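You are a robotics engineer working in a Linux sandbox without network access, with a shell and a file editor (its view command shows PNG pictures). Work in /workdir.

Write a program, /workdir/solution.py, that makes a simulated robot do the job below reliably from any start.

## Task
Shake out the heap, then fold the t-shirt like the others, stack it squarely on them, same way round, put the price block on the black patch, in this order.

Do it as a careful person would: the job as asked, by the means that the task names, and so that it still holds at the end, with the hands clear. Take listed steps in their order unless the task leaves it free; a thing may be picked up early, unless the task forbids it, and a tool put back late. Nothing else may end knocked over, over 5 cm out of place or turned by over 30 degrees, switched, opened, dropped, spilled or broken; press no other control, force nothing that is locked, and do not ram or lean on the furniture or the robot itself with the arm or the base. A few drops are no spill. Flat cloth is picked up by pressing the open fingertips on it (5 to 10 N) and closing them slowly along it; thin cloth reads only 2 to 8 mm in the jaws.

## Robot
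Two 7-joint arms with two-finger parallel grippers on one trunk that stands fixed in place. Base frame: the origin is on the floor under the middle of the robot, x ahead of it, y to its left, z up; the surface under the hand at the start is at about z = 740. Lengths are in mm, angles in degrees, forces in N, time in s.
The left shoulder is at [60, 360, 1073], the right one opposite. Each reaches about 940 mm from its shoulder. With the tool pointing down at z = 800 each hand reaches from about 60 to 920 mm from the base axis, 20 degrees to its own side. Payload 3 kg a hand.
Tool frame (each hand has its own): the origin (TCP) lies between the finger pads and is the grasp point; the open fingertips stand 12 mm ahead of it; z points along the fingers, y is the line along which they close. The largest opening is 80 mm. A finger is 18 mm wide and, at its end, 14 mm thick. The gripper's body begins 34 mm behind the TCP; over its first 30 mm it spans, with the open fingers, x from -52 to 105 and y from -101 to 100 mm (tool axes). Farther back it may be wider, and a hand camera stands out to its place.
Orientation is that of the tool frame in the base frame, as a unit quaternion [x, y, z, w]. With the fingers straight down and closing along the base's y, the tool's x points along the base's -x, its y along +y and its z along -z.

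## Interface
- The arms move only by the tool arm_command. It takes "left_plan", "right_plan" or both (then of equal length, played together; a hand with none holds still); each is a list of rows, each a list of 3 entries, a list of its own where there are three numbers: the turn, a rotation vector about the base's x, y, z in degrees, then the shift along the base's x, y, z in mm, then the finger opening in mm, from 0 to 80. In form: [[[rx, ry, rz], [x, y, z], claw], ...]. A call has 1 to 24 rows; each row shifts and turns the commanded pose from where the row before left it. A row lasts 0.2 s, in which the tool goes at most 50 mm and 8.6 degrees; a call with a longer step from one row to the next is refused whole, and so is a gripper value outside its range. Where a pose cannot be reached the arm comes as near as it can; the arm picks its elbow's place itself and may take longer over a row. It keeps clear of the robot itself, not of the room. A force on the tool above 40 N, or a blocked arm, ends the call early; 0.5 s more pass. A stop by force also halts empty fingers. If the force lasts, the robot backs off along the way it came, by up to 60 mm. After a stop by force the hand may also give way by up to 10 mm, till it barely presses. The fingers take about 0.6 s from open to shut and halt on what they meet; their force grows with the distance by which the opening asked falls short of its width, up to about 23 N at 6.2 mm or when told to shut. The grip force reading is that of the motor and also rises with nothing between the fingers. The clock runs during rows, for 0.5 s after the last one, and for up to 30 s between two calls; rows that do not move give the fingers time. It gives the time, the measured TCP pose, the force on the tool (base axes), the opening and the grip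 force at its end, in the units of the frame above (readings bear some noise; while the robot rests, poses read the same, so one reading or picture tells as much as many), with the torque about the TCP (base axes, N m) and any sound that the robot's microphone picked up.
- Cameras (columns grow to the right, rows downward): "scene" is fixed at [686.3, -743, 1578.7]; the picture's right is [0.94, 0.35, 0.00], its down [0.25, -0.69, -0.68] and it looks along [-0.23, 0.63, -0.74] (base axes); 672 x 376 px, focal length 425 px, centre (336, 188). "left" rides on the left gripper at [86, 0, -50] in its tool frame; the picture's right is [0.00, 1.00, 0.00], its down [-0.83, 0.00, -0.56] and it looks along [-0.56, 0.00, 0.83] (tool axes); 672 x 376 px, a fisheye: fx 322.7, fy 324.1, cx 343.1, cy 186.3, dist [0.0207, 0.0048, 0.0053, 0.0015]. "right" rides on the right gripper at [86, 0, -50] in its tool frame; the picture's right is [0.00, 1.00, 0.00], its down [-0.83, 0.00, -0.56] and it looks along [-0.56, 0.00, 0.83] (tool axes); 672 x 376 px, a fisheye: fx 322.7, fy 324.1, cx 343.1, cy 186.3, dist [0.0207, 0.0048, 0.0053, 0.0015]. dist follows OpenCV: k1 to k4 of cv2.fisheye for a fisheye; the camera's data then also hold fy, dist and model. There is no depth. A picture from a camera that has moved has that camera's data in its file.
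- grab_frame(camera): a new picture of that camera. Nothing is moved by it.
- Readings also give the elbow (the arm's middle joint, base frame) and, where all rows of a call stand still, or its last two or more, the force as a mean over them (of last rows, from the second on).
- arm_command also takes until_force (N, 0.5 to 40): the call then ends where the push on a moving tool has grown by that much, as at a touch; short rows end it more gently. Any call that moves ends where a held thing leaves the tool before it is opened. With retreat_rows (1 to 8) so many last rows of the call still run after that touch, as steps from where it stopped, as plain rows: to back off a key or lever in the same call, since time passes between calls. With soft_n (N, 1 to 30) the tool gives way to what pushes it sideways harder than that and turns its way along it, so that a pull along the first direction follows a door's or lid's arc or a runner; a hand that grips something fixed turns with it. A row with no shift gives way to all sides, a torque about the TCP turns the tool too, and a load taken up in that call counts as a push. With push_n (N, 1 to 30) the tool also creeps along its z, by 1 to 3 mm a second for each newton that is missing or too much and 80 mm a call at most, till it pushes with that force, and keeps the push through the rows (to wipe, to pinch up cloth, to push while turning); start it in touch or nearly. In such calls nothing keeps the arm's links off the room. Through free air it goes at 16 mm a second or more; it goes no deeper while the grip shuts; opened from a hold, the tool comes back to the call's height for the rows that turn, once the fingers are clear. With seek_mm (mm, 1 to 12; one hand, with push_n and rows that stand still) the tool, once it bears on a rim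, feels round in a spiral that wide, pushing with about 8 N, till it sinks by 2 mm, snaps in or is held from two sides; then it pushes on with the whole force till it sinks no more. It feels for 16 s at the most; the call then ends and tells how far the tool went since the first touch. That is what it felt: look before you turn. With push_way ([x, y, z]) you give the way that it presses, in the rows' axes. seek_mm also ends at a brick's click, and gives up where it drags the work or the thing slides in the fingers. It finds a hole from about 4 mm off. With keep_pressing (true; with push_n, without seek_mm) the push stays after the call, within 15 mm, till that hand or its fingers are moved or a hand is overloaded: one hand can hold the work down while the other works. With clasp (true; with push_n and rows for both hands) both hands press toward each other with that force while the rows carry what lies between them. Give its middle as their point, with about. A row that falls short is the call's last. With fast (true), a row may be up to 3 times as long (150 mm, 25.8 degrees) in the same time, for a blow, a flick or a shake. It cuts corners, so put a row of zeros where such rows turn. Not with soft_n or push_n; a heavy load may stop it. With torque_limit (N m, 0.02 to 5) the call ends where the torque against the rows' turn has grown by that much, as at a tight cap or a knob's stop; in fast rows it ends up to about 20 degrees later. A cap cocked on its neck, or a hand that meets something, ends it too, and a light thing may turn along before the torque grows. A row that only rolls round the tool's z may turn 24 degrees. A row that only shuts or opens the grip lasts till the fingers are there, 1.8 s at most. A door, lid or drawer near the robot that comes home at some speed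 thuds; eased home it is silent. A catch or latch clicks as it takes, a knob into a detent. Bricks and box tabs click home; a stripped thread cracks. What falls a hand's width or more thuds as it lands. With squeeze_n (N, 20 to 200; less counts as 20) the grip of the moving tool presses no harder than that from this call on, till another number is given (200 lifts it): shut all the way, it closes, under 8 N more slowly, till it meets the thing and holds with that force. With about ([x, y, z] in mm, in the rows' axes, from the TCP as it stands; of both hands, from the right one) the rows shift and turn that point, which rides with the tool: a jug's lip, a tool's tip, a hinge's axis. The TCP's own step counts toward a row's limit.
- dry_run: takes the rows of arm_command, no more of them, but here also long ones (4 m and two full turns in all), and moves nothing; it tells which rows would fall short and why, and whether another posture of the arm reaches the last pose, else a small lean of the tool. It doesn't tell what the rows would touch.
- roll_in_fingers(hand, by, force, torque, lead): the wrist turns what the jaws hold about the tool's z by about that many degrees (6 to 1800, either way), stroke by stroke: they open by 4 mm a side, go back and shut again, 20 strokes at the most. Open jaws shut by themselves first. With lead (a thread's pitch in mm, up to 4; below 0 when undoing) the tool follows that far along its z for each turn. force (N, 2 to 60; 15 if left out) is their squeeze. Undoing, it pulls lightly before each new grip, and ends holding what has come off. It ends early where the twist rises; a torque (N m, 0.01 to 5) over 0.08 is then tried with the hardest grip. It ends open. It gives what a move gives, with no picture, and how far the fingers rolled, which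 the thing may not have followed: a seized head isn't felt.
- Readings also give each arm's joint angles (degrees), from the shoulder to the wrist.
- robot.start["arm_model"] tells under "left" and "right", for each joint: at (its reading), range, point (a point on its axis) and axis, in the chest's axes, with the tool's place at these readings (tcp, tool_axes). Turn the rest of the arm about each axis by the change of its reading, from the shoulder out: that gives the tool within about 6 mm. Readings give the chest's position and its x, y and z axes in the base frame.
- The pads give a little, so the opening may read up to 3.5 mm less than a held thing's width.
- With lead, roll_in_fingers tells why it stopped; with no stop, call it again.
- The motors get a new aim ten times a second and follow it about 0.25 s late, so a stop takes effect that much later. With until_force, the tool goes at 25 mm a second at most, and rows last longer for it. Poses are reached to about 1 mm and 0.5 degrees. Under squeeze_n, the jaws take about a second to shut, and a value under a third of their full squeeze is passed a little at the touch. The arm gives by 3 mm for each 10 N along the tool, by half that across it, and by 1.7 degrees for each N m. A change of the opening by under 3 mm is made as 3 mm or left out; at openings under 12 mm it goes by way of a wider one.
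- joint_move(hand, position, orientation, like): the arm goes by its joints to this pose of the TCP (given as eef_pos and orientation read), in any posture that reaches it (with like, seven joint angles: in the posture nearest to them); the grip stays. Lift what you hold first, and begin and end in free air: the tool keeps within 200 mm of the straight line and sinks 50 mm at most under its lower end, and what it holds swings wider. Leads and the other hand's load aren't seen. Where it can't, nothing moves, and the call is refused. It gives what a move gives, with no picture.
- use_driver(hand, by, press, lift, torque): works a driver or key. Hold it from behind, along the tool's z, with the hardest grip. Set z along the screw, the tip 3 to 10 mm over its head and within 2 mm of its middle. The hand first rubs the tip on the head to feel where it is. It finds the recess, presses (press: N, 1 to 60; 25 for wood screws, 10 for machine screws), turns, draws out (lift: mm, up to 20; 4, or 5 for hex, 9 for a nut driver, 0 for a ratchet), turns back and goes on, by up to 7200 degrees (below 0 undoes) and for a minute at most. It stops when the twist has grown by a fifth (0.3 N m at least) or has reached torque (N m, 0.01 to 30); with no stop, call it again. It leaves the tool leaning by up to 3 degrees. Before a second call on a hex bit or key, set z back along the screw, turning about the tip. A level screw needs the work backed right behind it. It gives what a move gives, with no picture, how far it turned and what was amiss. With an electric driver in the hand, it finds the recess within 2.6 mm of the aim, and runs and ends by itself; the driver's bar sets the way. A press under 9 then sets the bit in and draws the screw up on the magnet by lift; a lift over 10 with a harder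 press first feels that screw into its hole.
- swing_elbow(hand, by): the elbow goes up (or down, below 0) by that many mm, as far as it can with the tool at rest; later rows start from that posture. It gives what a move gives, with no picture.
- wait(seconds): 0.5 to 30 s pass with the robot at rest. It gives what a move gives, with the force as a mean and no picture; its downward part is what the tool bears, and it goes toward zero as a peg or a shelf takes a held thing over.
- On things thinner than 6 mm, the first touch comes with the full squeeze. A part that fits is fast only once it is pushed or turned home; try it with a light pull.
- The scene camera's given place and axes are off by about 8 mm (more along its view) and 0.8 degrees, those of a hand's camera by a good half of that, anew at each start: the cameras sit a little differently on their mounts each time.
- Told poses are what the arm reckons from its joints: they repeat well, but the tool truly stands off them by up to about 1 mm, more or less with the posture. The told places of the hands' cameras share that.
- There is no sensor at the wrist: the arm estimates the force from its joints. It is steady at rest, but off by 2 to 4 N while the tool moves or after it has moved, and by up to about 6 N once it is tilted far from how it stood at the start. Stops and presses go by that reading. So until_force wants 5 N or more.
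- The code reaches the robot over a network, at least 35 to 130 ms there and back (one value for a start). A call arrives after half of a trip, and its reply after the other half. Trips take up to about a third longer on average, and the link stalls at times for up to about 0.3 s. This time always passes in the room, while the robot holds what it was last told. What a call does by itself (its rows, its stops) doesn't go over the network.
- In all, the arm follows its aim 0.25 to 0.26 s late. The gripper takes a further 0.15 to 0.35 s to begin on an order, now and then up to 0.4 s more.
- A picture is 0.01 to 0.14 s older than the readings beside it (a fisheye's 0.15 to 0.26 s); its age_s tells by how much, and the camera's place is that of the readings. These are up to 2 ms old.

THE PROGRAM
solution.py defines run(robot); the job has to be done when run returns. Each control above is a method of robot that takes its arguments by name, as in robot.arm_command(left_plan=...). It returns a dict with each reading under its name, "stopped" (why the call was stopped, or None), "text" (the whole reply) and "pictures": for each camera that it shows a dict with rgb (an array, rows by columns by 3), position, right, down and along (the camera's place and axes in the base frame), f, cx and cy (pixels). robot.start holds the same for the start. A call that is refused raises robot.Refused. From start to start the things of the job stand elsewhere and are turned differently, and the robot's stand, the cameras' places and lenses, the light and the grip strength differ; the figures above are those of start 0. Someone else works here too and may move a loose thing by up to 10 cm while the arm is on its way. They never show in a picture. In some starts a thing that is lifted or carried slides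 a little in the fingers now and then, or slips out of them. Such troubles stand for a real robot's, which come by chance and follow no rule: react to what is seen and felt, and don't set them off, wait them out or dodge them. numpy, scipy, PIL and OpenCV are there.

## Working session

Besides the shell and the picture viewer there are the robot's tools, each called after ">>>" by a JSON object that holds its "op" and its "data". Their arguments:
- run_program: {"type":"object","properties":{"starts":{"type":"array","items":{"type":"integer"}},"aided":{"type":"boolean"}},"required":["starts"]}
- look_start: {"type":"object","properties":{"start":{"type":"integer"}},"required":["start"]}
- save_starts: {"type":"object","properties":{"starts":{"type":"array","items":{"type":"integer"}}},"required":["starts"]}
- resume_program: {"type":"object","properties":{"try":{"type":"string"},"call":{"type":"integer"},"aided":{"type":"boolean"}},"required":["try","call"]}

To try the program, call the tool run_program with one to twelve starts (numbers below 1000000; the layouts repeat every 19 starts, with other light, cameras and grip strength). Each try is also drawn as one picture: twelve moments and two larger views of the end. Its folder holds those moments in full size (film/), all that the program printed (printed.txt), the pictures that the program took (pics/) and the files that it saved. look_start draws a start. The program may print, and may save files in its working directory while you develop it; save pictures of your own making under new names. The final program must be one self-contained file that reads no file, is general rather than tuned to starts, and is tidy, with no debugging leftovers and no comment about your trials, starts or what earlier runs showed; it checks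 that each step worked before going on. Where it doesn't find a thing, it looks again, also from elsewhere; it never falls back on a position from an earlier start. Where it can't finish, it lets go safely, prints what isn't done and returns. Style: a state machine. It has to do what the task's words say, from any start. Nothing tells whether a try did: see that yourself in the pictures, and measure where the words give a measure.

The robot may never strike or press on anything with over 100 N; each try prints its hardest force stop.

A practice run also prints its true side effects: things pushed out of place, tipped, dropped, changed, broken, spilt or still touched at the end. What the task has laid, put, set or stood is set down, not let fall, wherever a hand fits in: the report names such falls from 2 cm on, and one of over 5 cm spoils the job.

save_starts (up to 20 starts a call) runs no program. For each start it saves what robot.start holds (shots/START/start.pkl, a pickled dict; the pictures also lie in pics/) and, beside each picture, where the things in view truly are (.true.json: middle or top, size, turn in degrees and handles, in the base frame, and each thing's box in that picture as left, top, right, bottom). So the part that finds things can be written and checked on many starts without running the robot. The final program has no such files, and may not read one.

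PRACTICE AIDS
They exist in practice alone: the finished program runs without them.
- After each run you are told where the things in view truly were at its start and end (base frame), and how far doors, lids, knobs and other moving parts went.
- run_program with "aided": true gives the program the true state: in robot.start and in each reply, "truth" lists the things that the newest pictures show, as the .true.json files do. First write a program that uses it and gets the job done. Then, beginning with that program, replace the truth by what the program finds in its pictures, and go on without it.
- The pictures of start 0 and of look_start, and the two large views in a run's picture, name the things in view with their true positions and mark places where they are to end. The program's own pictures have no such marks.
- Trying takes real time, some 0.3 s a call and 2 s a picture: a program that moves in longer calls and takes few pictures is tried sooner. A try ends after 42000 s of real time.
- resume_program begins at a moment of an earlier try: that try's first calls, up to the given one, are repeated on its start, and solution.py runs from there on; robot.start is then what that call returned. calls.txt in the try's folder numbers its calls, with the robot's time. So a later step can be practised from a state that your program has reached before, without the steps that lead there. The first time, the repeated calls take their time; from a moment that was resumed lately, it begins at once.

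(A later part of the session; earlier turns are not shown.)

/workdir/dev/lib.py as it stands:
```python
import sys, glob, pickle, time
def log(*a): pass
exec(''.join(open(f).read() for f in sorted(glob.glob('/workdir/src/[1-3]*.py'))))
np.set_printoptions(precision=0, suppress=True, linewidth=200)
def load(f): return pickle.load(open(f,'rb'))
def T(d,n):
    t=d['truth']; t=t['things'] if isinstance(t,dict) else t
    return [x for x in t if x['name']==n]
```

```bash
cd /workdir && sed -n 1,330p src/50_job.py
```

```text
# ---------------------------------------------------------------- the job

STEPS = ('shake out the heap', 'fold the t-shirt', 'stack it on the pile', 'put the price block on the patch')
MOST_VISITS = 18
MOST_FOLDINGS = 4
# The path of a fold, as (share of the way, share of the height).
ARC = ((.12, .48), (.3, .84), (.5, 1), (.7, .85), (.88, .5), (1, 0))
# How far the shirt hangs from two corners, and how far ahead of its middle these are laid.
BY_THE_CUFFS, BY_THE_HEM = (300, -125), (370, 182)
SLEEVE_FOLD = 95
HEM_TARGET = (173, 43)
FIRST_TARGET = (173, 43)
HEM_COMB = 18
LAY_END = 18
SPLAY = {LEFT: 12, RIGHT: 7}       # hands that work side by side lean away from each other


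class Job:
    """A state machine: each state looks, acts, and returns the state that comes next."""

    def __init__(self, robot):
        self.arms = Arms(robot)
        self.layout = None      # the table, the board's home and the block
        self.board = None       # where the board stands now
        self.work = None        # where the shirt is spread
        self.cloth = None       # the shirt as last seen
        self.shirt = None       # its middle, heading away from the collar
        self.grabs = {}         # for each hand, the corner that it takes next
        self.hanging = None     # how far the shirt hangs from these corners
        self.misses = []        # corners that were reached for and not lifted
        self.pile = None
        self.bare_pile = None   # the pile as it looked without the shirt
        self.tucks = self.slides = 0
        self.done = 0           # how many of the STEPS are done
        self.given_up = False
        self.visits = Counter()
        self.after_trouble = {self.draw_out: self.check_spread, self.shake_out: self.check_spread,
                              self.fold_corners: self.check_spread, self.fold_sleeves: self.check_spread,
                              self.fold_side: self.check_strip, self.fold_half: self.check_strip,
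                              self.stack: self.find_packet}

    def run(self, state):
        while state:
            self.visits[state] += 1
            if self.visits[state] <= MOST_VISITS:
                state = self.attempt(state)
            elif self.layout and not self.given_up:
                self.given_up, state = True, self.return_board
            else:
                break
        self.attempt(self.park)
        if self.layout and not self.board_is_home(40):
            print('Not done: slide the board back to its place')
        print('\n'.join('Not done: ' + step for step in STEPS[self.done:]) or 'Done')

    def attempt(self, state):
        try:
            return state()
        except (Trouble, self.arms.robot.Refused) as trouble:
            print(f'{state.__name__}: {trouble}')
            self.let_go()
            return self.after_trouble.get(state, state)

    def let_go(self):
        """Bring down what the hands hold, open them and lift them clear."""
        arms = self.arms
        holding = [hand for hand in HANDS if arms.reading[hand + '_gripper_force'] > 8]

        def carry_back():
            middle = np.mean([arms.position(hand) for hand in holding], axis=0)
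            if middle[2] > 880:
                arms.shift(holding, at(self.work.origin, min(middle[2], 1050)) - middle)
                arms.to({hand: Pose(at(arms.position(hand), 850), lean=UPRIGHT) for hand in holding}).go()

        def set_down():
            arms.to({hand: Pose(at(arms.position(hand), 762)) for hand in holding}, 4).go(until_force=8)
        for step in ([carry_back, set_down] if holding else []) + [lambda: arms.grip(holding, 70).go(), lambda: arms.rise(HANDS, 880).go()]:
            arms.forget()
            with suppress(Trouble, arms.robot.Refused):
                step()
        arms.forget()

    # -------- looking

    def resting(self, hand):
        """A pose out of the way of the other hand."""
        angle = SIDE[hand] * np.clip(5 + SIDE[hand] * self.work.origin[1] / 9, 0, 35) if self.work else 0
        return Pose(at(SHOULDER[hand][:2] + way(angle) * 550, 940), angle, UPRIGHT, 80)

    def bring(self, hand, pose):
        """Gather the moves that take a hand to a pose in free air, and the other one out of its way."""
        return self.arms.rise(HANDS, 880).to({hand: pose, OTHER[hand]: self.resting(OTHER[hand])})

    def look(self, target, height, hand=None):
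        hand = hand or nearer_hand(target)
        self.bring(hand, looking(hand, target, height, self.layout)).go()
        self.arms.straighten()
        return self.arms.picture(hand)

    def cloth_in(self, picture, near, z=TABLE_Z + 4):
        """The shirt in a picture, as against the pile."""
        view, camera = TopView(picture, near, z), picture.position
        at_pile_height = camera[:2] + (view.xy - camera[:2]) * (camera[2] - PILE_Z + 12) / (camera[2] - z)
        return Cloth(view, self.board.moved(PILE_ON_BOARD).distance(FOLDED, at_pile_height) > 25)

    def see_cloth(self, height, z=TABLE_Z + 4, hand=None):
        """Look at the shirt; if it is missing or cut off, look again from elsewhere."""
        near, places = self.shirt.origin, [self.work.point(*offset) for offset in ((0, 0), (0, 250), (0, -250), (200, 0))]
        for attempt in range(5):
            try:
                self.cloth = self.cloth_in(self.look(near, min(height + 50 * attempt, 580), hand), near, z)
            except Trouble:
                near, hand = places[attempt % 4], None
                continue
            near = self.cloth.centre
            if self.cloth.whole or attempt > 2:
                return self.cloth
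        raise Trouble('the shirt is not to be seen')

    def search(self, find, near, height, what):
        """Look for a thing at a place, then round it; once found, look straight at it."""
        for offset in ((0, 0), (120, 0), (0, 150), (0, -100), (200, 250)):
            place = near + offset
            found = find(self.look(place, height + (100 if any(offset) else 0), RIGHT), place)
            if found and (any(offset) or norm(found.origin - place) > 60):
                found = find(self.look(found.origin, height, RIGHT), found.origin)
            if found:
                return found
        raise Trouble(f'the {what} is not to be seen')

    def see_board(self):
        self.board = self.search(find_board, self.board.point(40), 380, 'board')
        return self.board

    def see_block(self):
        self.layout.block = self.search(self.block_in, self.layout.block.origin, 280, 'price block')
        return self.layout.block

    def block_in(self, picture, near):
        return find_block_on_board(picture, self.board) or find_block(picture, near)

    def see_packet(self):
        """The length and width of the folded shirt, or None if it is not folded neatly."""
        cloth = self.see_cloth(350, TABLE_Z + 16, RIGHT)
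        self.shirt, length, width = bounding_frame(cloth.points, self.shirt.angle)
        slack = 0 if self.visits[self.fold_sleeves] < MOST_FOLDINGS else 25
        log('PACKET', self.shirt.origin, round(self.shirt.angle), round(length), round(width), 'fill', round(cloth.area / length / width, 2))
        if abs(length - 200) < 25 + slack and abs(width - 183) < 24 + slack and cloth.area > (length - 16 - slack) * (width - 16):
            return length, width
        return None

    def see_pile(self, z):
        centre = self.board.point(PILE_ON_BOARD)
        view = TopView(self.look(centre, 380, RIGHT), centre, z, 220)
        return Cloth(view, self.board.distance(BOARD, view.xy) < 45)

    # -------- handling cloth

    def pinch(self, goals, z=752):
        """Press open fingertips on the cloth and shut them. goals are poses with level positions."""
        arms, low = self.arms, {}
        for hand, goal in goals.items():
            lean = reaching(hand, at(goal.position, z), goal.lean)
            drop = abs(lean @ way(goal.yaw + 90)) * (goal.opening / 2 + 6) + abs(lean @ way(goal.yaw)) * 6
            low[hand] = Pose(at(goal.position, z + math.radians(drop)), goal.yaw, lean, goal.opening)
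        arms.to({hand: lifted(pose, 110) for hand, pose in low.items()}).go()
        if not self.cloth.still_shows(arms.picture(hand), goal.position):
            raise Trouble('the shirt has moved')
        for above, pace in ((55, 45), (18, 12), (0, 5)):
            arms.to({hand: lifted(pose, above) for hand, pose in low.items()}, pace)
        arms.grip(goals, 0).go()
        self.check_hold(goals)

    def check_hold(self, hands):
        if any(self.arms.width(hand) < .8 for hand in hands):
            raise Trouble('the cloth is not in the fingers')

    def corner_pose(self, hand, corner, near_yaw, inward=None):
        """The pose for pinching a corner of the cloth, with the jaws closing along inward."""
        point = corner + 10 * self.cloth.inward(corner)
        inward = self.cloth.inward(corner) if inward is None else inward
        return Pose(point, jaw_yaw(inward, near_yaw), 3 * inward, 36)

    def pinch_corner(self, hand, corner, inward=None):
        goal = self.corner_pose(hand, corner, bearing(hand, corner) - 20 * SIDE[hand], inward)
        self.bring(hand, goal._replace(position=at(goal.position, 900)))
        self.pinch({hand: goal})

    def pinch_far_edge(self, frame, z, opening, splay):
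        """Pinch the far edge of folded cloth near both its ends. Returns a frame between the hands, and half their distance."""
        ahead, left = frame.local(self.cloth.points).T
        end = left[ahead > ahead.max() - 50]
        middle, half = (end.max() + end.min()) / 2, max(np.ptp(end) / 2 - 14, 74)
        goals = {}
        for hand, side in SIDE.items():
            across = middle + side * half
            edge = ahead[np.abs(left - across) < 12].max(initial=ahead.max() - 40)
            goals[hand] = Pose(frame.point(edge - 12, across), frame.angle - 90 * side,
                               -4 * frame.ahead - splay[hand] * side * frame.left, opening)
        self.arms.rise(HANDS, 900).to({hand: goal._replace(position=at(goal.position + 70 * SIDE[hand] * frame.left, 930))
                                       for hand, goal in goals.items()})
        self.pinch(goals, z)
        return Frame((goals[LEFT].position + goals[RIGHT].position) / 2, frame.angle), half

    def turn_over(self, targets, z, rise, comb):
        """Carry pinched cloth in an arc to level targets, tilting the fingers with it, and let it go there."""
        arms = self.arms
        starts = {hand: arms.aim[hand] for hand in targets}
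        onward = {hand: unit(targets[hand] - starts[hand].position[:2]) for hand in targets}
        for share, height in ARC:
            arms.to({hand: Pose(start.position + share * (at(targets[hand], z) - start.position)
                                + (0, 0, height * rise * norm(targets[hand] - start.position[:2]) / 2),
                                lean=start.lean - onward[hand] * share * (18 + start.lean @ onward[hand]))
                     for hand, start in starts.items()}, 35)
        arms.go()
        self.check_hold(targets)
        self.release({hand: at(comb * direction, 0) for hand, direction in onward.items()})

    def release(self, strokes, opening=20):
        """Open the fingers and stroke the pinched edge flat with them."""
        self.arms.grip(strokes, opening)
        goals = {}
        for hand, stroke in strokes.items():
            onward, lean = unit(stroke[:2]), self.arms.aim[hand].lean
            goals[hand] = Pose(self.arms.position(hand) + stroke, lean=lean - onward * (lean @ onward))
        self.arms.to(goals, 14).shift(strokes, vec(0, 0, 70)).go()

    # -------- moving the board

    def board_is_home(self, within):
        board, home = self.board, self.layout.home
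        return norm(board.point(BOARD_MIDDLE) - home.point(BOARD_MIDDLE)) < within and abs(wrap(board.angle - home.angle)) < within / 2

    def slide_board(self, goal, left_is_free):
        """Push the board by an edge where the right hand can get behind it, or else drag it."""
        board, turn = self.board, wrap(goal.angle - self.board.angle)
        ahead, left = Frame(board.point(BOARD_MIDDLE), board.angle + turn / 2).local(goal.point(BOARD_MIDDLE))
        side, pushing = np.sign(left), None
        if ahead > 2 * abs(left):
            def pushing(frame, clear):
                return upright_on(frame, BOARD[0] - 11 - clear, 0, TABLE_Z + 17)
        elif abs(left) > abs(ahead) and pushable(board) and pushable(goal) and (left > 0 or left_is_free):
            place = BOARD_MIDDLE + np.clip((400 * turn - side * BOARD[2] * ahead) / left, -60, 60)    # turns it as wanted

            def pushing(frame, clear):
                return Pose(at(frame.point(place, -side * (BOARD[2] + 11 + clear)), TABLE_Z + 17),
                            frame.angle - 90 * side, 18 * side * frame.left, 80)
        poses = between(board, goal)
        path = pushing and [pushing(board, 20)] + [pushing(poses[i], 0) for i in range(len(poses.angle))] + [pushing(goal, 20)]
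        log('SLIDE', board.origin, round(board.angle), '->', goal.origin, round(goal.angle), 'push' if path else 'drag')
        self.slides += 1
        if path and all(gap(Frame(pose.position[:2], pose.yaw), OPEN_FINGERS, self.layout.block, BLOCK) > 12 for pose in path):
            self.push_board(path)
        else:
            self.drag_board(goal, 15 if ahead > abs(left) else 21, -8 * side)
        self.board = goal

    def push_board(self, path):
        arms = self.arms
        self.bring(RIGHT, lifted(path[0], 140))
        arms.to({RIGHT: lifted(path[0], 60)}).to({RIGHT: lifted(path[0], 18)}).to({RIGHT: path[0]}, 5).to({RIGHT: path[1]}, 7)
        for pose in path[2:]:
            arms.to({RIGHT: pose}, 15)
        arms.to({RIGHT: lifted(path[-1], 125)}).go()

    def drag_board(self, goal, force, aside):
        """Press both fingertips on the black patch and draw the board along."""
        arms = self.arms
        start, end = (upright_on(frame, PRESS_ON_BOARD, aside, BOARD_Z + 10)._replace(opening=66) for frame in (self.board, goal))
        self.bring(RIGHT, lifted(start, 135))
        arms.to({RIGHT: lifted(start, 55)}).to({RIGHT: lifted(start, 22)}).to({RIGHT: lifted(start, 7)}, 5).to({RIGHT: start}, 2).go()
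        arms.grip([RIGHT], 66).grip([RIGHT], 66).grip([RIGHT], 66).go(push_n=15)
        arms.to({RIGHT: lifted(end, arms.position(RIGHT)[2] - start.position[2])}, 22).go(push_n=force)
        arms.to({RIGHT: lifted(end, 35)}).shift([RIGHT], at(-15 * goal.ahead, 90)).go()

    # -------- states: finding things and spreading the shirt

    def survey(self):
        arms, pictures = self.arms, []
        shift = 30 * (self.visits[self.survey] - 1) % 120
        for x, lean in ((440 + shift, UPRIGHT), (400 + shift, vec(-25, 0))):
            arms.to({hand: Pose(vec(x, 250 * SIDE[hand], 1200 - shift), 0, lean, 80) for hand in HANDS}).go()
            pictures += [arms.picture(hand) for hand in HANDS]
        middle = vec(600, -150)
        boards, blocks = ([found for found in (find(picture, middle, 640) for picture in pictures[::-1]) if found]
                          for find in (find_board, find_block))
        self.board = boards[0] if boards else Frame(middle, 0)
        home = self.see_board()
        block = blocks[0] if blocks else self.search(find_block, home.point(0, 150), 300, 'price block')
        heaps = []
        for picture in pictures:
            with suppress(Trouble):
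                heaps.append(self.cloth_in(picture, picture.position[:2] + (250, 0), TABLE_Z + 30))
        if not heaps:
            raise Trouble('the heap is not to be seen')
        heap = max(heaps, key=lambda cloth: (cloth.whole, -norm(cloth.centre - cloth.view.picture.position[:2]))).centre
        edges = find_table(pictures, np.array([heap, home.origin, home.point(PILE_ON_BOARD), block.origin]))
        self.layout = Layout(edges, home, block)
        self.work = self.layout.work_frame()
        self.shirt = Frame(heap, self.work.angle)
        return self.check_spread

    def check_spread(self):
        """Go on once the shirt lies open, face down, with its hem away from the robot; else choose where to take it."""
        work, cloth = self.work, self.see_cloth(480 if self.cloth else 380)
        self.shirt, overlap = cloth.fit_shirt()
        self.done = 0
        hem, cuffs = cloth.hem(), cloth.cuffs()
        log('SPREAD', self.shirt.origin, round(self.shirt.angle), round(overlap, 3), hem and (hem[0].origin, round(hem[0].angle), round(hem[1])), 'cuffs', cuffs, 'print', cloth.print_area, 'margin', round(self.layout.folding_margin(self.shirt)))
        if hem and abs(wrap(hem[0].angle - work.angle, 180)) < 60:
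            frame, width = hem
            if frame.ahead @ work.ahead > 0:
                if cloth.print_area > 700:
                    return self.turn_face_down(frame)
                if overlap > .88 and self.layout.folding_margin(self.shirt) > -25:
                    self.done = 1
                    return self.fold_corners
            if self.take_both([frame.point(0, side * width / 2) for side in (1, -1)], BY_THE_HEM):
                return self.shake_out
        elif cuffs and self.take_both(cuffs, BY_THE_CUFFS):
            return self.shake_out
        return self.take_one()

    def take_both(self, corners, hanging):
        """Share two corners out between the hands, if both are in reach."""
        self.grabs, self.hanging = dict(zip(HANDS, sorted(corners, key=lambda corner: -corner @ self.work.left))), hanging
        return (all(330 < span(hand, corner) < 850 for hand, corner in self.grabs.items())
                and unit(self.grabs[LEFT] - self.grabs[RIGHT]) @ self.work.left > .45 and self.fresh_grabs())
```

```bash
cd /workdir && sed -n 330,600p src/50_job.py
```

```text
    def take_one(self):
        """Choose a corner that sticks out, best that of a cuff."""
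        cloth = self.cloth
        cuffs = cloth.cuff_corners()

        def merit(corner):
            point, bluntness = corner
            is_cuff = any(norm(point - cuff) < 5 for cuff in cuffs)
            reach = span(nearer_hand(point), point)
            return (norm(point - cloth.centre) - 200 * bluntness + 50 * is_cuff - 3 * max(0, reach - 800, 330 - reach)
                    - 3 * max(0, 15 - self.layout.on_table(point)))
        for point, _ in sorted(cloth.corners(.5), key=merit, reverse=True):
            self.grabs = {LEFT if 330 < span(LEFT, point) < 830 else RIGHT: point}
            if self.fresh_grabs():
                return self.draw_out
        raise Trouble('the shirt shows no corner to take')

    def fresh_grabs(self):
        """Whether the chosen corners have not been missed too often."""
        return all(sum(norm(corner - missed) < 15 for missed in self.misses) < 2 for corner in self.grabs.values())

    def turn_face_down(self, hem):
        """The shirt lies face up: have one hand draw it out by the cuff on the other hand's side."""
        cuffs = {hand: self.cloth.tip(-SIDE[hand] * hem.left - .4 * hem.ahead) for hand in HANDS}
        hand = min(HANDS, key=lambda hand: span(hand, cuffs[hand]))
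        self.grabs = {hand: cuffs[hand]}
        return self.draw_out if self.fresh_grabs() else self.take_one()

    def draw_out(self):
        """Draw the shirt out by one corner, take its far end with the other hand, and shake it."""
        arms, work, [(hand, corner)] = self.arms, self.work, self.grabs.items()
        other, side = OTHER[hand], SIDE[hand]
        self.misses.append(corner)
        self.pinch_corner(hand, corner)
        arms.to({hand: Pose(at(corner * .8 + work.point(20, -130 * side) * .2, 980), lean=UPRIGHT)})
        free = self.layout.in_the_open(work.moved(20, -125 * side), 25)
        for point, z in ((free.point(0, 25 * side), 1080), (free.point(0, 25 * side), 1230), (free.point(0, -25 * side), 1190),
                         (work.point(20, -70 * side), 1080), (work.point(20, 210 * side), 830), (work.point(20, 270 * side), 790)):
            arms.to({hand: Pose(at(point, z), work.angle - 50 * side, UPRIGHT)})
        arms.to({other: looking(other, work.point(20, -130 * side), 350, self.layout)}).go()
        self.shirt = work
        self.check_hold([hand])
        self.cloth = self.cloth_in(arms.picture(other), work.origin)
        tip = self.cloth.tip(-work.left * side)
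        if not 260 < norm(tip - arms.position(hand)[:2]) < 500:
            raise Trouble('the shirt is not drawn out')
        self.pinch({other: self.corner_pose(other, tip, work.angle + 45 * side)})
        return self.shake_and_lay(BY_THE_CUFFS)

    def shake_out(self):
        """Take the shirt by two corners and shake it."""
        work = self.work
        goals = {hand: self.corner_pose(hand, corner, work.angle - 30 * SIDE[hand]) for hand, corner in self.grabs.items()}
        self.misses += self.grabs.values()
        self.arms.to({hand: goal._replace(position=at(goal.position + SIDE[hand] * 50 * work.left, 950)) for hand, goal in goals.items()})
        self.pinch(goals)
        return self.shake_and_lay(self.hanging)

    def shake_and_lay(self, hanging):
        """Stretch the cloth between the hands, shake it, and lay it by drawing it over the table."""
        arms, work, (length, end) = self.arms, self.work, hanging
        across = (arms.position(LEFT) - arms.position(RIGHT))[:2]
        turn, half, onward = wrap(work.angle + 90 - heading(across)), norm(across) / 2, np.sign(end)
        yaws = {hand: work.angle + side * np.clip(side * (arms.aim[hand].yaw + turn - work.angle), -90, 45) for hand, side in SIDE.items()}

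        def both(frame, z):
            return {hand: Pose(at(frame.point(0, side * half), z), yaws[hand], UPRIGHT) for hand, side in SIDE.items()}
        top, free = TABLE_Z + length + 12, self.layout.in_the_open(work, half)
        self.shirt, self.misses = work, []
        arms.rise(HANDS, 900).to(both(free, 1060)).to(both(free, top + 50)).go()
        self.check_hold(HANDS)
        for _ in range(2):
            arms.to(both(free, top + 120), 140).grip(HANDS, 0).to(both(free, top + 40), 140).grip(HANDS, 0)
        arms.go(fast=True)
        self.check_hold(HANDS)
        for back, z in ((length + 35, top + 10), (length - 15, top - 80), (70, 800), (0, 768)):
            arms.to(both(work.moved(end - onward * back), z))
        arms.go()
        self.release({hand: at(12 * onward * work.ahead, 7) for hand in HANDS}, 40)
        return self.check_spread

    # -------- states: folding

    def fold_corners(self):
        """Turn both corners of the hem over the back."""
        shirt = self.shirt
        for side in (1, -1):
            corner = self.cloth.tip(shirt.ahead + side * shirt.left)
            hand = nearer_hand(corner)
            self.pinch_corner(hand, corner, -side * shirt.left)
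            self.turn_over({hand: shirt.point(FIRST_TARGET[0], side * FIRST_TARGET[1])}, 764, .75, HEM_COMB)
        return self.fold_sleeves

    def fold_sleeves(self):
        """Turn each sleeve over the back, which takes the side of the shirt along."""
        shirt, cloth = self.shirt, self.see_cloth(480)
        log('STRIP', shirt.origin, round(shirt.angle, 1), 0)
        ahead, left = shirt.local(cloth.points).T
        for hand, side in SIDE.items():
            index = np.argmax(np.where(ahead < 15, side * left - .3 * ahead, -1e3))
            self.pinch_corner(hand, cloth.points[index], -side * shirt.left)
            a, b = shirt.local(self.arms.position(hand)[:2])
            self.turn_over({hand: shirt.point(a - 5, 2 * SLEEVE_FOLD * side - b)}, 767, .9, 28)
        self.tucks = 0
        return self.check_strip

    def check_strip(self):
        """With the sleeves in, see whether a corner of the hem still sticks out."""
        cloth = self.see_cloth(450, TABLE_Z + 7)
        self.shirt, width = cloth.fit_strip(self.shirt)
        ahead, left = self.shirt.local(cloth.points).T
        log('STRIP', self.shirt.origin, round(self.shirt.angle, 1), round(width), [(a, *[int(x) for x in cloth.sides(self.shirt, a)]) for a in range(-150, 200, 45)], round(ahead.max()))
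        if not (158 < width < 204 and 140 < ahead.max() < 225 and np.abs(left[ahead < 0]).max() < 112) or self.tucks > 4:
            return self.check_spread
        for side in (1, -1):
            index = np.argmax(np.where(ahead > 45, side * left + .2 * ahead, -1e3))
            if side * left[index] > 104:
                self.grabs = {nearer_hand(cloth.points[index]): cloth.points[index]}
                return self.fold_side
        return self.fold_half

    def fold_side(self):
        shirt, [(hand, corner)] = self.shirt, self.grabs.items()
        side = np.sign(shirt.local(corner)[1])
        self.tucks += 1
        self.pinch_corner(hand, corner, -side * shirt.left)
        self.turn_over({hand: shirt.point(HEM_TARGET[0], side * HEM_TARGET[1])}, 764, .75, HEM_COMB)
        return self.check_strip

    def fold_half(self):
        """Bring the hem up to the collar."""
        shirt = self.shirt
        self.tucks += 1
        _, half = self.pinch_far_edge(shirt, 753, 36, SPLAY)
        self.turn_over({hand: shirt.point(-149, side * (half - 3)) for hand, side in SIDE.items()}, 772, .85, 28)
        self.shirt = shirt.moved(-95)
        return self.check_packet

    def check_packet(self):
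        if not self.see_packet():
            return self.check_spread if self.board_is_home(30) else self.take_off
        self.done, self.slides = 2, 0
        if not self.visits[self.fetch_board]:
            self.layout.home = self.see_board()
        self.see_block()
        return self.fetch_board

    # -------- states: stacking

    def fetch_board(self):
        """Slide the board, stop by stop, to where both hands reach the pile."""
        self.see_board()
        margin = self.layout.stacking_margin(self.board, self.shirt)
        log('BOARD', self.board.origin, round(self.board.angle, 1), round(margin), round(gap(self.board, BOARD, self.shirt, FOLDED)), round(gap(self.board, BOARD, self.layout.block, BLOCK)))
        if margin > -3 - 3 * self.slides:
            return self.stack
        self.slide_board(self.layout.toward_stand(self.board, self.shirt), False)
        return self.fetch_board

    def stack(self):
        """Lift the folded shirt by its fold with both hands, and draw it onto the pile from beyond."""
        arms = self.arms
        self.bare_pile = self.see_pile(PILE_Z - 12)
        pile = self.pile = bounding_frame(self.bare_pile.points, self.board.angle)[0]
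        log('PILE', self.pile.origin, round(self.pile.angle, 1))
        size = self.see_packet()
        if not size:
            return self.take_off
        fold, half = self.pinch_far_edge(self.shirt, 755, 40, {**SPLAY, RIGHT: 0})      # the pile is on the right

        def both(frame, ahead, z, tilt=0):
            tilt = np.clip((span(RIGHT, frame.point(ahead, -half)) - 370) / 10, 0, tilt)    # keeps the right wrist bent
            return {hand: Pose(at(frame.point(ahead, side * (half + 2)), z), frame.angle - 90 * side,
                               frame.ahead * tilt - SPLAY[hand] * side * frame.left)
                    for hand, side in SIDE.items()}
        for back, z in ((20, 830), (60, 895), (120, 945), (150, 1020)):
            arms.to(both(fold, -back, z), 30)
        arms.to(both(pile, 40, 1025, 15), 30).to(both(pile, 120, 1015, 30), 20).go()
        self.check_hold(HANDS)
        arms.robot.grab_frame(camera='scene')
        for ahead, z in ((120, 965), (60, 918), (0, 872), (-55, 832), (LAY_END - size[0] / 2, 814)):
            arms.to(both(pile, ahead, z, 30), 20)
        arms.go()
        self.release({hand: at(-15 * pile.ahead, 8) for hand in HANDS})
        return self.check_stack

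    def find_packet(self):
        """Stacking broke off: go on from where the shirt lies now."""
        if self.bare_pile and not self.see_pile(PILE_Z - 12).prints_alike(self.bare_pile):
            return self.check_stack
        return self.check_packet

    def check_stack(self):
        """Go on if nothing overhangs the pile and the print lies where it does on the others."""
        cloth, pile = self.see_pile(PILE_Z + 12), self.pile
        overhang = (np.abs(pile.local(cloth.points)) - FOLDED[1:]).max()
        print_at = pile.local(cloth.view.xy[cloth.print].mean(0)) if cloth.print_area > 1200 else vec(999, 999)
        log('STACK', pile.local(cloth.points).min(0), pile.local(cloth.points).max(0), 'print', cloth.print_area, print_at)
        if overhang > 24 or abs(print_at[0] + 52) > 28 or abs(print_at[1]) > 25:
            return self.take_off
        self.done, self.slides = 3, 0
        return self.return_board

    def take_off(self):
        """Carry a badly laid shirt back to the work place, to begin again."""
        arms, work = self.arms, self.work
        point = self.see_board().point(PILE_ON_BOARD)
        with suppress(Trouble):
            between_them = (point + work.origin) / 2
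            cloth = self.cloth_in(self.look(between_them, 520, RIGHT), between_them)
            point = cloth.view.xy[np.unravel_index(np.argmax(ndi.distance_transform_edt(cloth.mask)), cloth.mask.shape)]
        self.done, self.slides, self.shirt = 0, 0, work
        self.bring(RIGHT, Pose(at(point, 890), bearing(RIGHT, point) + 90, UPRIGHT, 56)).go()
        arms.to({RIGHT: Pose(at(point, 752))}, 4).go(until_force=8)
        arms.grip([RIGHT], 36).grip([RIGHT], 18).grip([RIGHT], 0).go(push_n=8)
        arms.to({RIGHT: Pose(at(point, 1060))}).go()
        self.check_hold([RIGHT])
        arms.to({RIGHT: Pose(at(work.point(20), 1060))}).to({RIGHT: Pose(at(work.point(20), 830))}).grip([RIGHT], 60).go()
        return self.return_board

    def return_board(self):
        self.see_board()
        log('HOME', self.layout.home.local(self.board.point(BOARD_MIDDLE)) - (120, 0), round(self.board.angle - self.layout.home.angle, 1))
        if not self.board_is_home(min(20 + 2 * self.slides, 36)):
            self.slide_board(self.layout.route(self.board, self.layout.home, None)[0], True)
            return self.return_board
        return None if self.given_up else self.place_block if self.done == 3 else self.check_spread

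    # -------- states: the price block

    def place_block(self):
        """Take the block by its ends and carry it low onto the patch."""
        arms, board, block = self.arms, self.board, self.see_block()
        yaw, spot = jaw_yaw(block.ahead, board.angle), board.moved(-3)
        tilt = max(norm(reaching(RIGHT, at(point, 765), UPRIGHT)) for point in (block.origin, spot.origin))
        arms.to({RIGHT: Pose(at(block.origin, 890), yaw, -tilt * way(yaw), 80)}).go()
        foot = BOARD_Z if board.distance(BOARD, block.origin) < 0 else TABLE_Z
        if not price_shows(arms.picture(RIGHT), block.origin, foot + BLOCK_HEIGHT):
            raise Trouble('the price block has moved')
        arms.to({RIGHT: Pose(at(block.origin, foot + 70))}).to({RIGHT: Pose(at(block.origin, foot + 20))}, 9).grip([RIGHT], 40).go()
        self.check_block_held()
        arms.to({RIGHT: Pose(at(block.origin, BOARD_Z + 30))}, 12)
        arms.to({RIGHT: Pose(at(spot.origin, BOARD_Z + 30), board.angle, -tilt * board.ahead)}, 25).go()
        self.check_block_held()
        arms.shift([RIGHT], vec(0, 0, -14), 3).go(until_force=6)
        arms.grip([RIGHT], 72).shift([RIGHT], vec(0, 0, 90), 30).go()
        self.layout.block = spot.moved(turn=90)
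        return self.check_block

    def check_block_held(self):
        if not 44 < self.arms.width(RIGHT) < 54:
            raise Trouble('the price block is not in the fingers')

    def check_block(self):
        block = self.see_block()
        self.board = find_board(self.arms.picture(RIGHT), self.board.origin) or self.board
        log('BLOCK', self.board.local(block.origin), round(wrap(block.angle - self.board.angle, 180)))
        if max(self.board.distance(PATCH, corner) for corner in block.corners(BLOCK)) > 3:
            return self.place_block
        self.done = 4
        self.look(self.board.point(150), 300, RIGHT)
        return None

    def park(self):
        self.arms.rise(HANDS, 880).to({hand: self.resting(hand) for hand in HANDS}).go()


def run(robot):
    job = Job(robot)
    job.run(job.survey)
```

```bash
cd /workdir && python3 -c "import cv2; print(cv2.__version__, hasattr(cv2,'SIFT_create'))"; nproc; ls runs | tail -20; ls runs/044_start86 | head -80; cat dev/mont.py dev/zoom.py dev/ev.py
```

```text
4.12.0 True
2
039_start69
039_start73
039_start74
039_start75
040_start61
041_start69
042_start0
043_start0
044_start76
044_start77
044_start78
044_start79
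044_start81
044_start82
044_start84
044_start86
044_start87
044_start90
044_start91
044_start92
calls.txt
film
film.png
job_011_check_spread.pkl
job_041_check_spread.pkl
job_060_check_spread.pkl
job_105_check_strip.pkl
job_120_check_packet.pkl
job_132_fetch_board.pkl
job_144_fetch_board.pkl
job_156_fetch_board.pkl
job_168_fetch_board.pkl
job_172_stack.pkl
job_194_check_stack.pkl
job_197_return_board.pkl
job_204_return_board.pkl
job_215_return_board.pkl
job_226_return_board.pkl
job_237_return_board.pkl
job_240_place_block.pkl
job_254_check_block.pkl
log.txt
pics
printed.txt
solution.py
v_01_survey.pkl
v_02_survey.pkl
v_03_survey.pkl
v_04_survey.pkl
v_05_survey.pkl
v_06_check_spread.pkl
v_07_draw_out.pkl
v_08_draw_out.pkl
v_09_draw_out.pkl
v_10_check_spread.pkl
v_11_shake_out.pkl
v_12_check_spread.pkl
v_13_check_spread.pkl
v_14_fold_corners.pkl
v_15_fold_corners.pkl
v_16_fold_sleeves.pkl
v_17_fold_sleeves.pkl
v_18_fold_sleeves.pkl
v_19_check_strip.pkl
v_20_check_strip.pkl
v_21_fold_half.pkl
v_22_check_packet.pkl
v_23_check_packet.pkl
v_24_check_packet.pkl
v_25_fetch_board.pkl
v_26_fetch_board.pkl
v_27_fetch_board.pkl
v_28_fetch_board.pkl
v_29_stack.pkl
v_30_stack.pkl
v_31_stack.pkl
v_32_stack.pkl
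v_33_check_stack.pkl
v_34_return_board.pkl
v_35_return_board.pkl
v_36_return_board.pkl
v_37_return_board.pkl
v_38_return_board.pkl
v_39_place_block.pkl
v_40_place_block.pkl
v_41_check_block.pkl
v_42_check_block.pkl
v_43_check_block.pkl
#!/usr/bin/env python3
"""mont.py out cols scale files..."""
import sys, cv2, numpy as np, os, pickle
out, cols, sc = sys.argv[1], int(sys.argv[2]), float(sys.argv[3])
ims = []
for f in sys.argv[4:]:
    im = pickle.load(open(f,'rb'))['pic']['rgb'][..., ::-1].copy() if f.endswith('.pkl') else cv2.imread(f)
    im = cv2.resize(im, None, fx=sc, fy=sc, interpolation=cv2.INTER_CUBIC if sc > 1 else cv2.INTER_AREA)
    cv2.putText(im, os.path.basename(f)[:-4], (4, 14), 0, 0.45, (0, 0, 255), 1); ims.append(im)
H = max(i.shape[0] for i in ims); W = max(i.shape[1] for i in ims)
ims = [cv2.copyMakeBorder(i, 0, H - i.shape[0], 0, W - i.shape[1], 0) for i in ims]
while len(ims) % cols: ims.append(np.zeros_like(ims[0]))
cv2.imwrite(out, np.vstack([np.hstack(ims[i:i + cols]) for i in range(0, len(ims), cols)]))
#!/usr/bin/env python3
"""zoom.py out cols half z files... : top-down crop round the shirt (truth centre), with the pile's outline"""
import sys, pickle, os; sys.path.insert(0,'/workdir/dev')
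from geo import *
out, cols, half, z = sys.argv[1], int(sys.argv[2]), int(sys.argv[3]), float(sys.argv[4]); ims=[]; N=min(400,1600//cols)
for f in sys.argv[5:]:
    d=pickle.load(open(f,'rb')); T=d['truth']; T=T['things'] if isinstance(T,dict) else T
    t=[x for x in T if x['name']=='green t-shirt'][0]; c=np.array(t['centre']); res=2*half/N
    X,Y=np.meshgrid(c[0]+half-np.arange(N)*res,c[1]+half-np.arange(N)*res,indexing='ij')
    u,v=project(d['pic'],np.dstack([X,Y,np.full(X.shape,z or c[2])]))
    im=cv2.remap(np.ascontiguousarray(d['pic']['rgb'][...,::-1]),u.astype('f4'),v.astype('f4'),cv2.INTER_CUBIC); im=np.clip(im*1.5,0,255).astype('u1')
    for p in T:
        if p['name']=='folded green t-shirt' and p['centre'][2]>772:
            a=np.radians(p['yaw']); e=np.array([np.cos(a),np.sin(a)]); n=np.array([-e[1],e[0]])
            P=np.array([p['centre'][:2]+e*90*i+n*99.5*j for i,j in ((1,1),(1,-1),(-1,-1),(-1,1))]); cv2.polylines(im,[((c[:2]+half-P)/res)[:,::-1].astype('i4')],True,(0,0,255))
    cv2.putText(im,f.split('/')[-2][-8:]+' '+os.path.basename(f)[2:-4]+' '+str(int(t['top_z'])),(3,12),0,.42,(255,0,0),1); ims.append(im)
while len(ims)%cols: ims.append(np.zeros_like(ims[0]))
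cv2.imwrite(out,np.vstack([np.hstack(ims[i:i+cols]) for i in range(0,len(ims),cols)]))
#!/usr/bin/env python3
"""ev.py RUN : truth of packet and stack in the pile's frame"""
exec(open('/workdir/dev/lib.py').read())
import re
for d in sorted(glob.glob(f'/workdir/runs/{sys.argv[1]}*')):
    L=open(d+'/log.txt').read(); v=re.findall(r'VARIANT (.*)',L)
    for f in sorted(glob.glob(d+'/v_*check_stack.pkl')):
        D=load(f); t=T(D,'green t-shirt'); p=[x for x in T(D,'folded green t-shirt') if x['centre'][2]>772]
        if not p: p=[x for g in sorted(glob.glob(d+'/v_*_stack.pkl')) for x in T(load(g),'folded green t-shirt') if x['centre'][2]>772 and g<f][-1:]
        p=p[0]; t=t[0]; P=Frame(p['centre'][:2],p['yaw']+90); loc=lambda k: P.local(np.array(t[k],float)[...,:2]).astype(int).tolist()
        m=re.findall(r'PILE \[ *(-?\d+)\. +(-?\d+)\.\] (\S+)',L)
        print(d[-7:],f.split('/')[-1][2:4],*v,'seen pile',m and (P.local(vec(*m[-1][:2])).astype(int).tolist(),round(float(m[-1][2])-P.angle)),'corners',loc('corners'),'hem',loc('own_corners')[:2],'neck',loc('neck'),'top',int(t['top_z']),'mid',loc('centre'))
```

```bash
cd /workdir && python3 dev/mont.py /tmp/a.png 2 1 runs/044_start86/v_05_survey.pkl runs/044_start86/v_13_check_spread.pkl runs/044_start81/v_01_survey.pkl runs/044_start81/v_06_check_spread.pkl runs/044_start82/v_05_survey.pkl runs/044_start91/v_06_check_spread.pkl
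```

```text
(no output)
```

View /tmp/a.png

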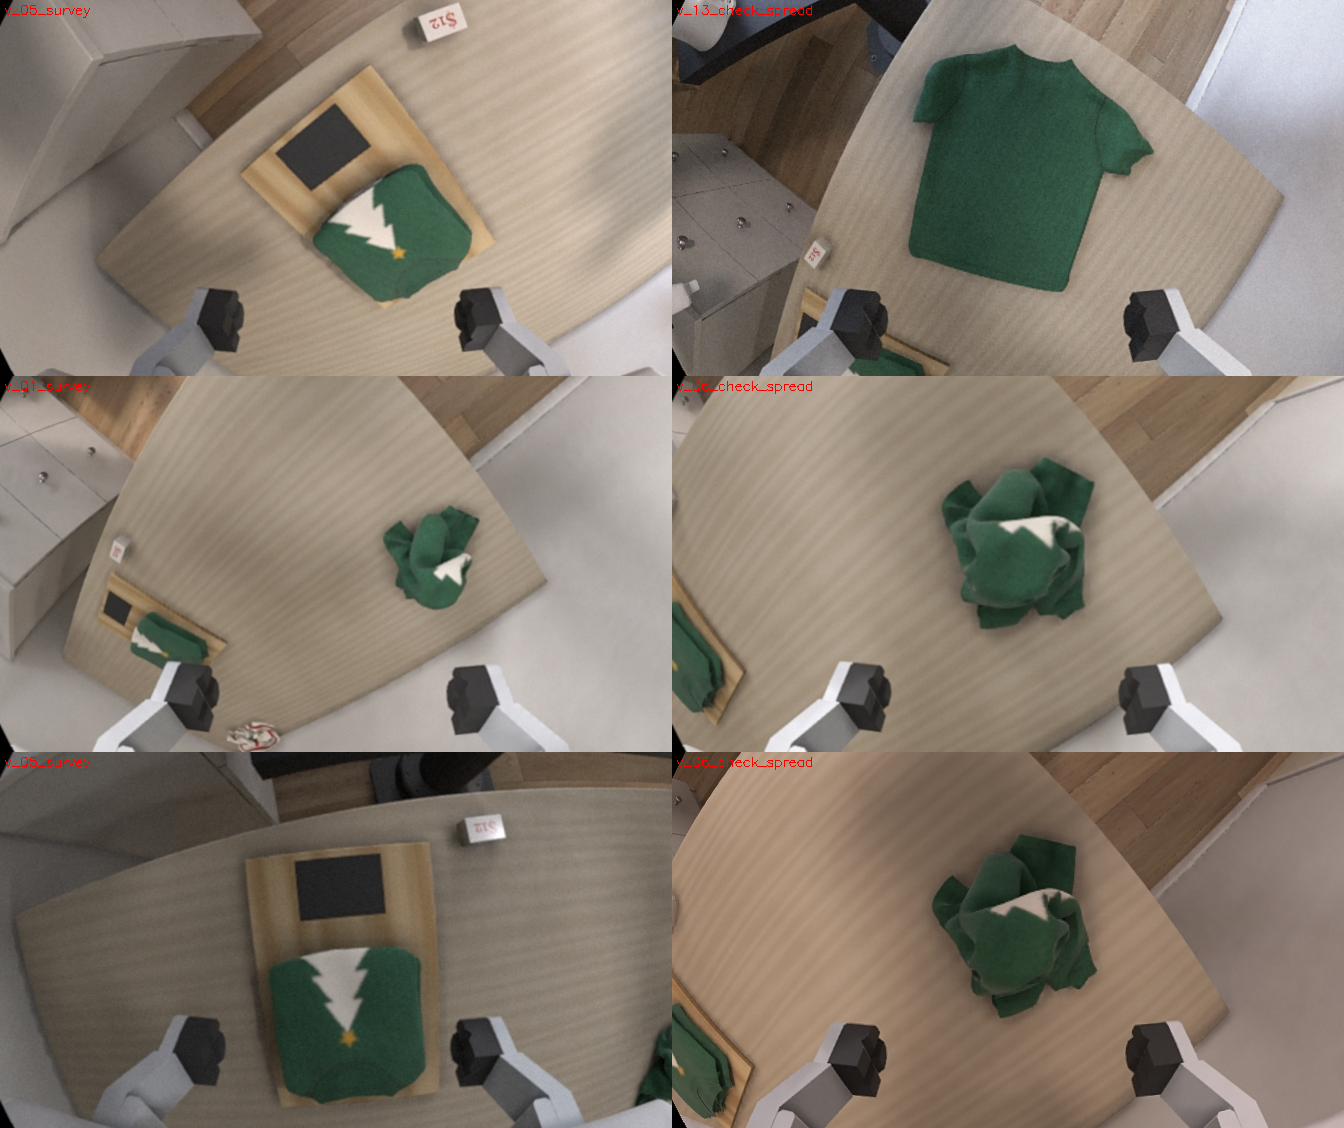

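```bash
cd /workdir && cat dev/steps.py; python3 dev/steps.py /tmp/a.png 6 044 76 77 78 79 81 82 2>&1 | tail -3; python3 dev/ev.py 044
```

```text
#!/usr/bin/env python3
"""steps.py out RUN starts... : the folding steps in the frame of the spread shirt"""
exec(open('/workdir/dev/lib.py').read())
import re
rows=[]; N=int(sys.argv[2])
for s in sys.argv[4:]:
    d=f'/workdir/runs/{sys.argv[3]}_start{s}'; F=None; ims=[]; last=None; on=False
    def add(tag):
        p=load(f'{d}/v_{tag}.pkl')['pic']; P=Picture(p); g=(np.arange(266)[::-1]-133)*1.7
        xy=F.points(np.dstack(np.meshgrid(g,g,indexing='ij'))); u,v=P.project(np.dstack([xy,np.full(xy.shape[:2],748)]))
        im=cv2.remap(np.ascontiguousarray(p['rgb'][...,::-1]),u,v,cv2.INTER_CUBIC); im=np.clip(im*(190/np.percentile(im,85))*1.25,0,255).astype('u1')
        for t in (-90,0,90): im[::4,int(132-t/1.7)]=(0,0,255)
        cv2.putText(im,f'{s} {tag}',(2,10),0,.38,(255,0,0)); ims.append(im)
    for l in open(d+'/log.txt'):
        m=re.match(r'#\d+ pic (\S+)',l)
        if m: last=m[1]
        m=re.match(r'SPREAD \[ *(-?\d+)\. +(-?\d+)\.\] (\S+)',l)
        if m and not on: F=Frame((float(m[1]),float(m[2])),float(m[3])); sp=last
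        if l.startswith('== fold_') and not on: on=True; add(sp)
        if on and l.startswith(('STRIP','PACKET','SIDES')) and len(ims)<N:
            add(last)
            if l.startswith('PACKET'): break
    while len(ims)<N: ims.append(np.zeros_like(ims[0]))
    rows+=ims
while len(rows)%6: rows.append(np.zeros_like(rows[0]))
cv2.imwrite(sys.argv[1],np.vstack([np.hstack(rows[i:i+6]) for i in range(0,len(rows),6)]))
start76 31 (168, 45) seen pile ([-9, 0], 1) corners [[-104, 101], [-103, -89], [73, -64], [39, 120]] hem [[49, 88], [40, -72]] neck [70, 22] top 829 mid [-29, 10]
start77 35 (182, 43) seen pile ([-5, -7], 0) corners [[-94, -92], [75, -97], [78, 99], [-91, 86]] hem [[91, 74], [65, -56]] neck [88, 3] top 824 mid [-9, -2]
start78 39 (168, 45) seen pile ([0, -1], 0) corners [[-97, 89], [-95, -98], [87, -83], [89, 76]] hem [[75, 63], [58, -71]] neck [92, 1] top 823 mid [-14, -1]
start79 32 (168, 45) seen pile ([-4, 1], 0) corners [[-102, -87], [96, -74], [80, 92], [-103, 84]] hem [[61, 71], [39, -70]] neck [94, 0] top 825 mid [-14, 1]
start84 32 (182, 43) seen pile ([-5, -1], 0) corners [[-102, -89], [83, -79], [82, 89], [-96, 88]] hem [[65, 69], [48, -87]] neck [88, -4] top 822 mid [-15, 3]
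start86 33 (182, 43) seen pile ([4, 4], 1) corners [[-85, -107], [88, -85], [87, 84], [-91, 86]] hem [[78, 80], [63, -100]] neck [97, 9] top 822 mid [-9, -6]
start87 33 (182, 43) seen pile ([-1, 1], 0) corners [[-94, 103], [-104, -84], [78, -79], [71, 90]] hem [[61, 47], [46, -72]] neck [82, -4] top 826 mid [-20, 2]
start90 34 (182, 43) seen pile ([0, -7], 0) corners [[-98, 85], [-95, -99], [82, -103], [85, 92]] hem [[50, 51], [40, -91]] neck [96, 8] top 824 mid [-13, -1]
start91 32 (182, 43) seen pile ([2, 3], 1) corners [[-92, -89], [67, -97], [79, 114], [-94, 87]] hem [[82, 105], [52, -41]] neck [91, 27] top 825 mid [-9, 4]
start92 51 (182, 43) seen pile ([-2, 0], 0) corners [[-97, 82], [-99, -83], [64, -97], [80, 85]] hem [[70, 38], [70, -69]] neck [84, 8] top 827 mid [-14, 0]
```

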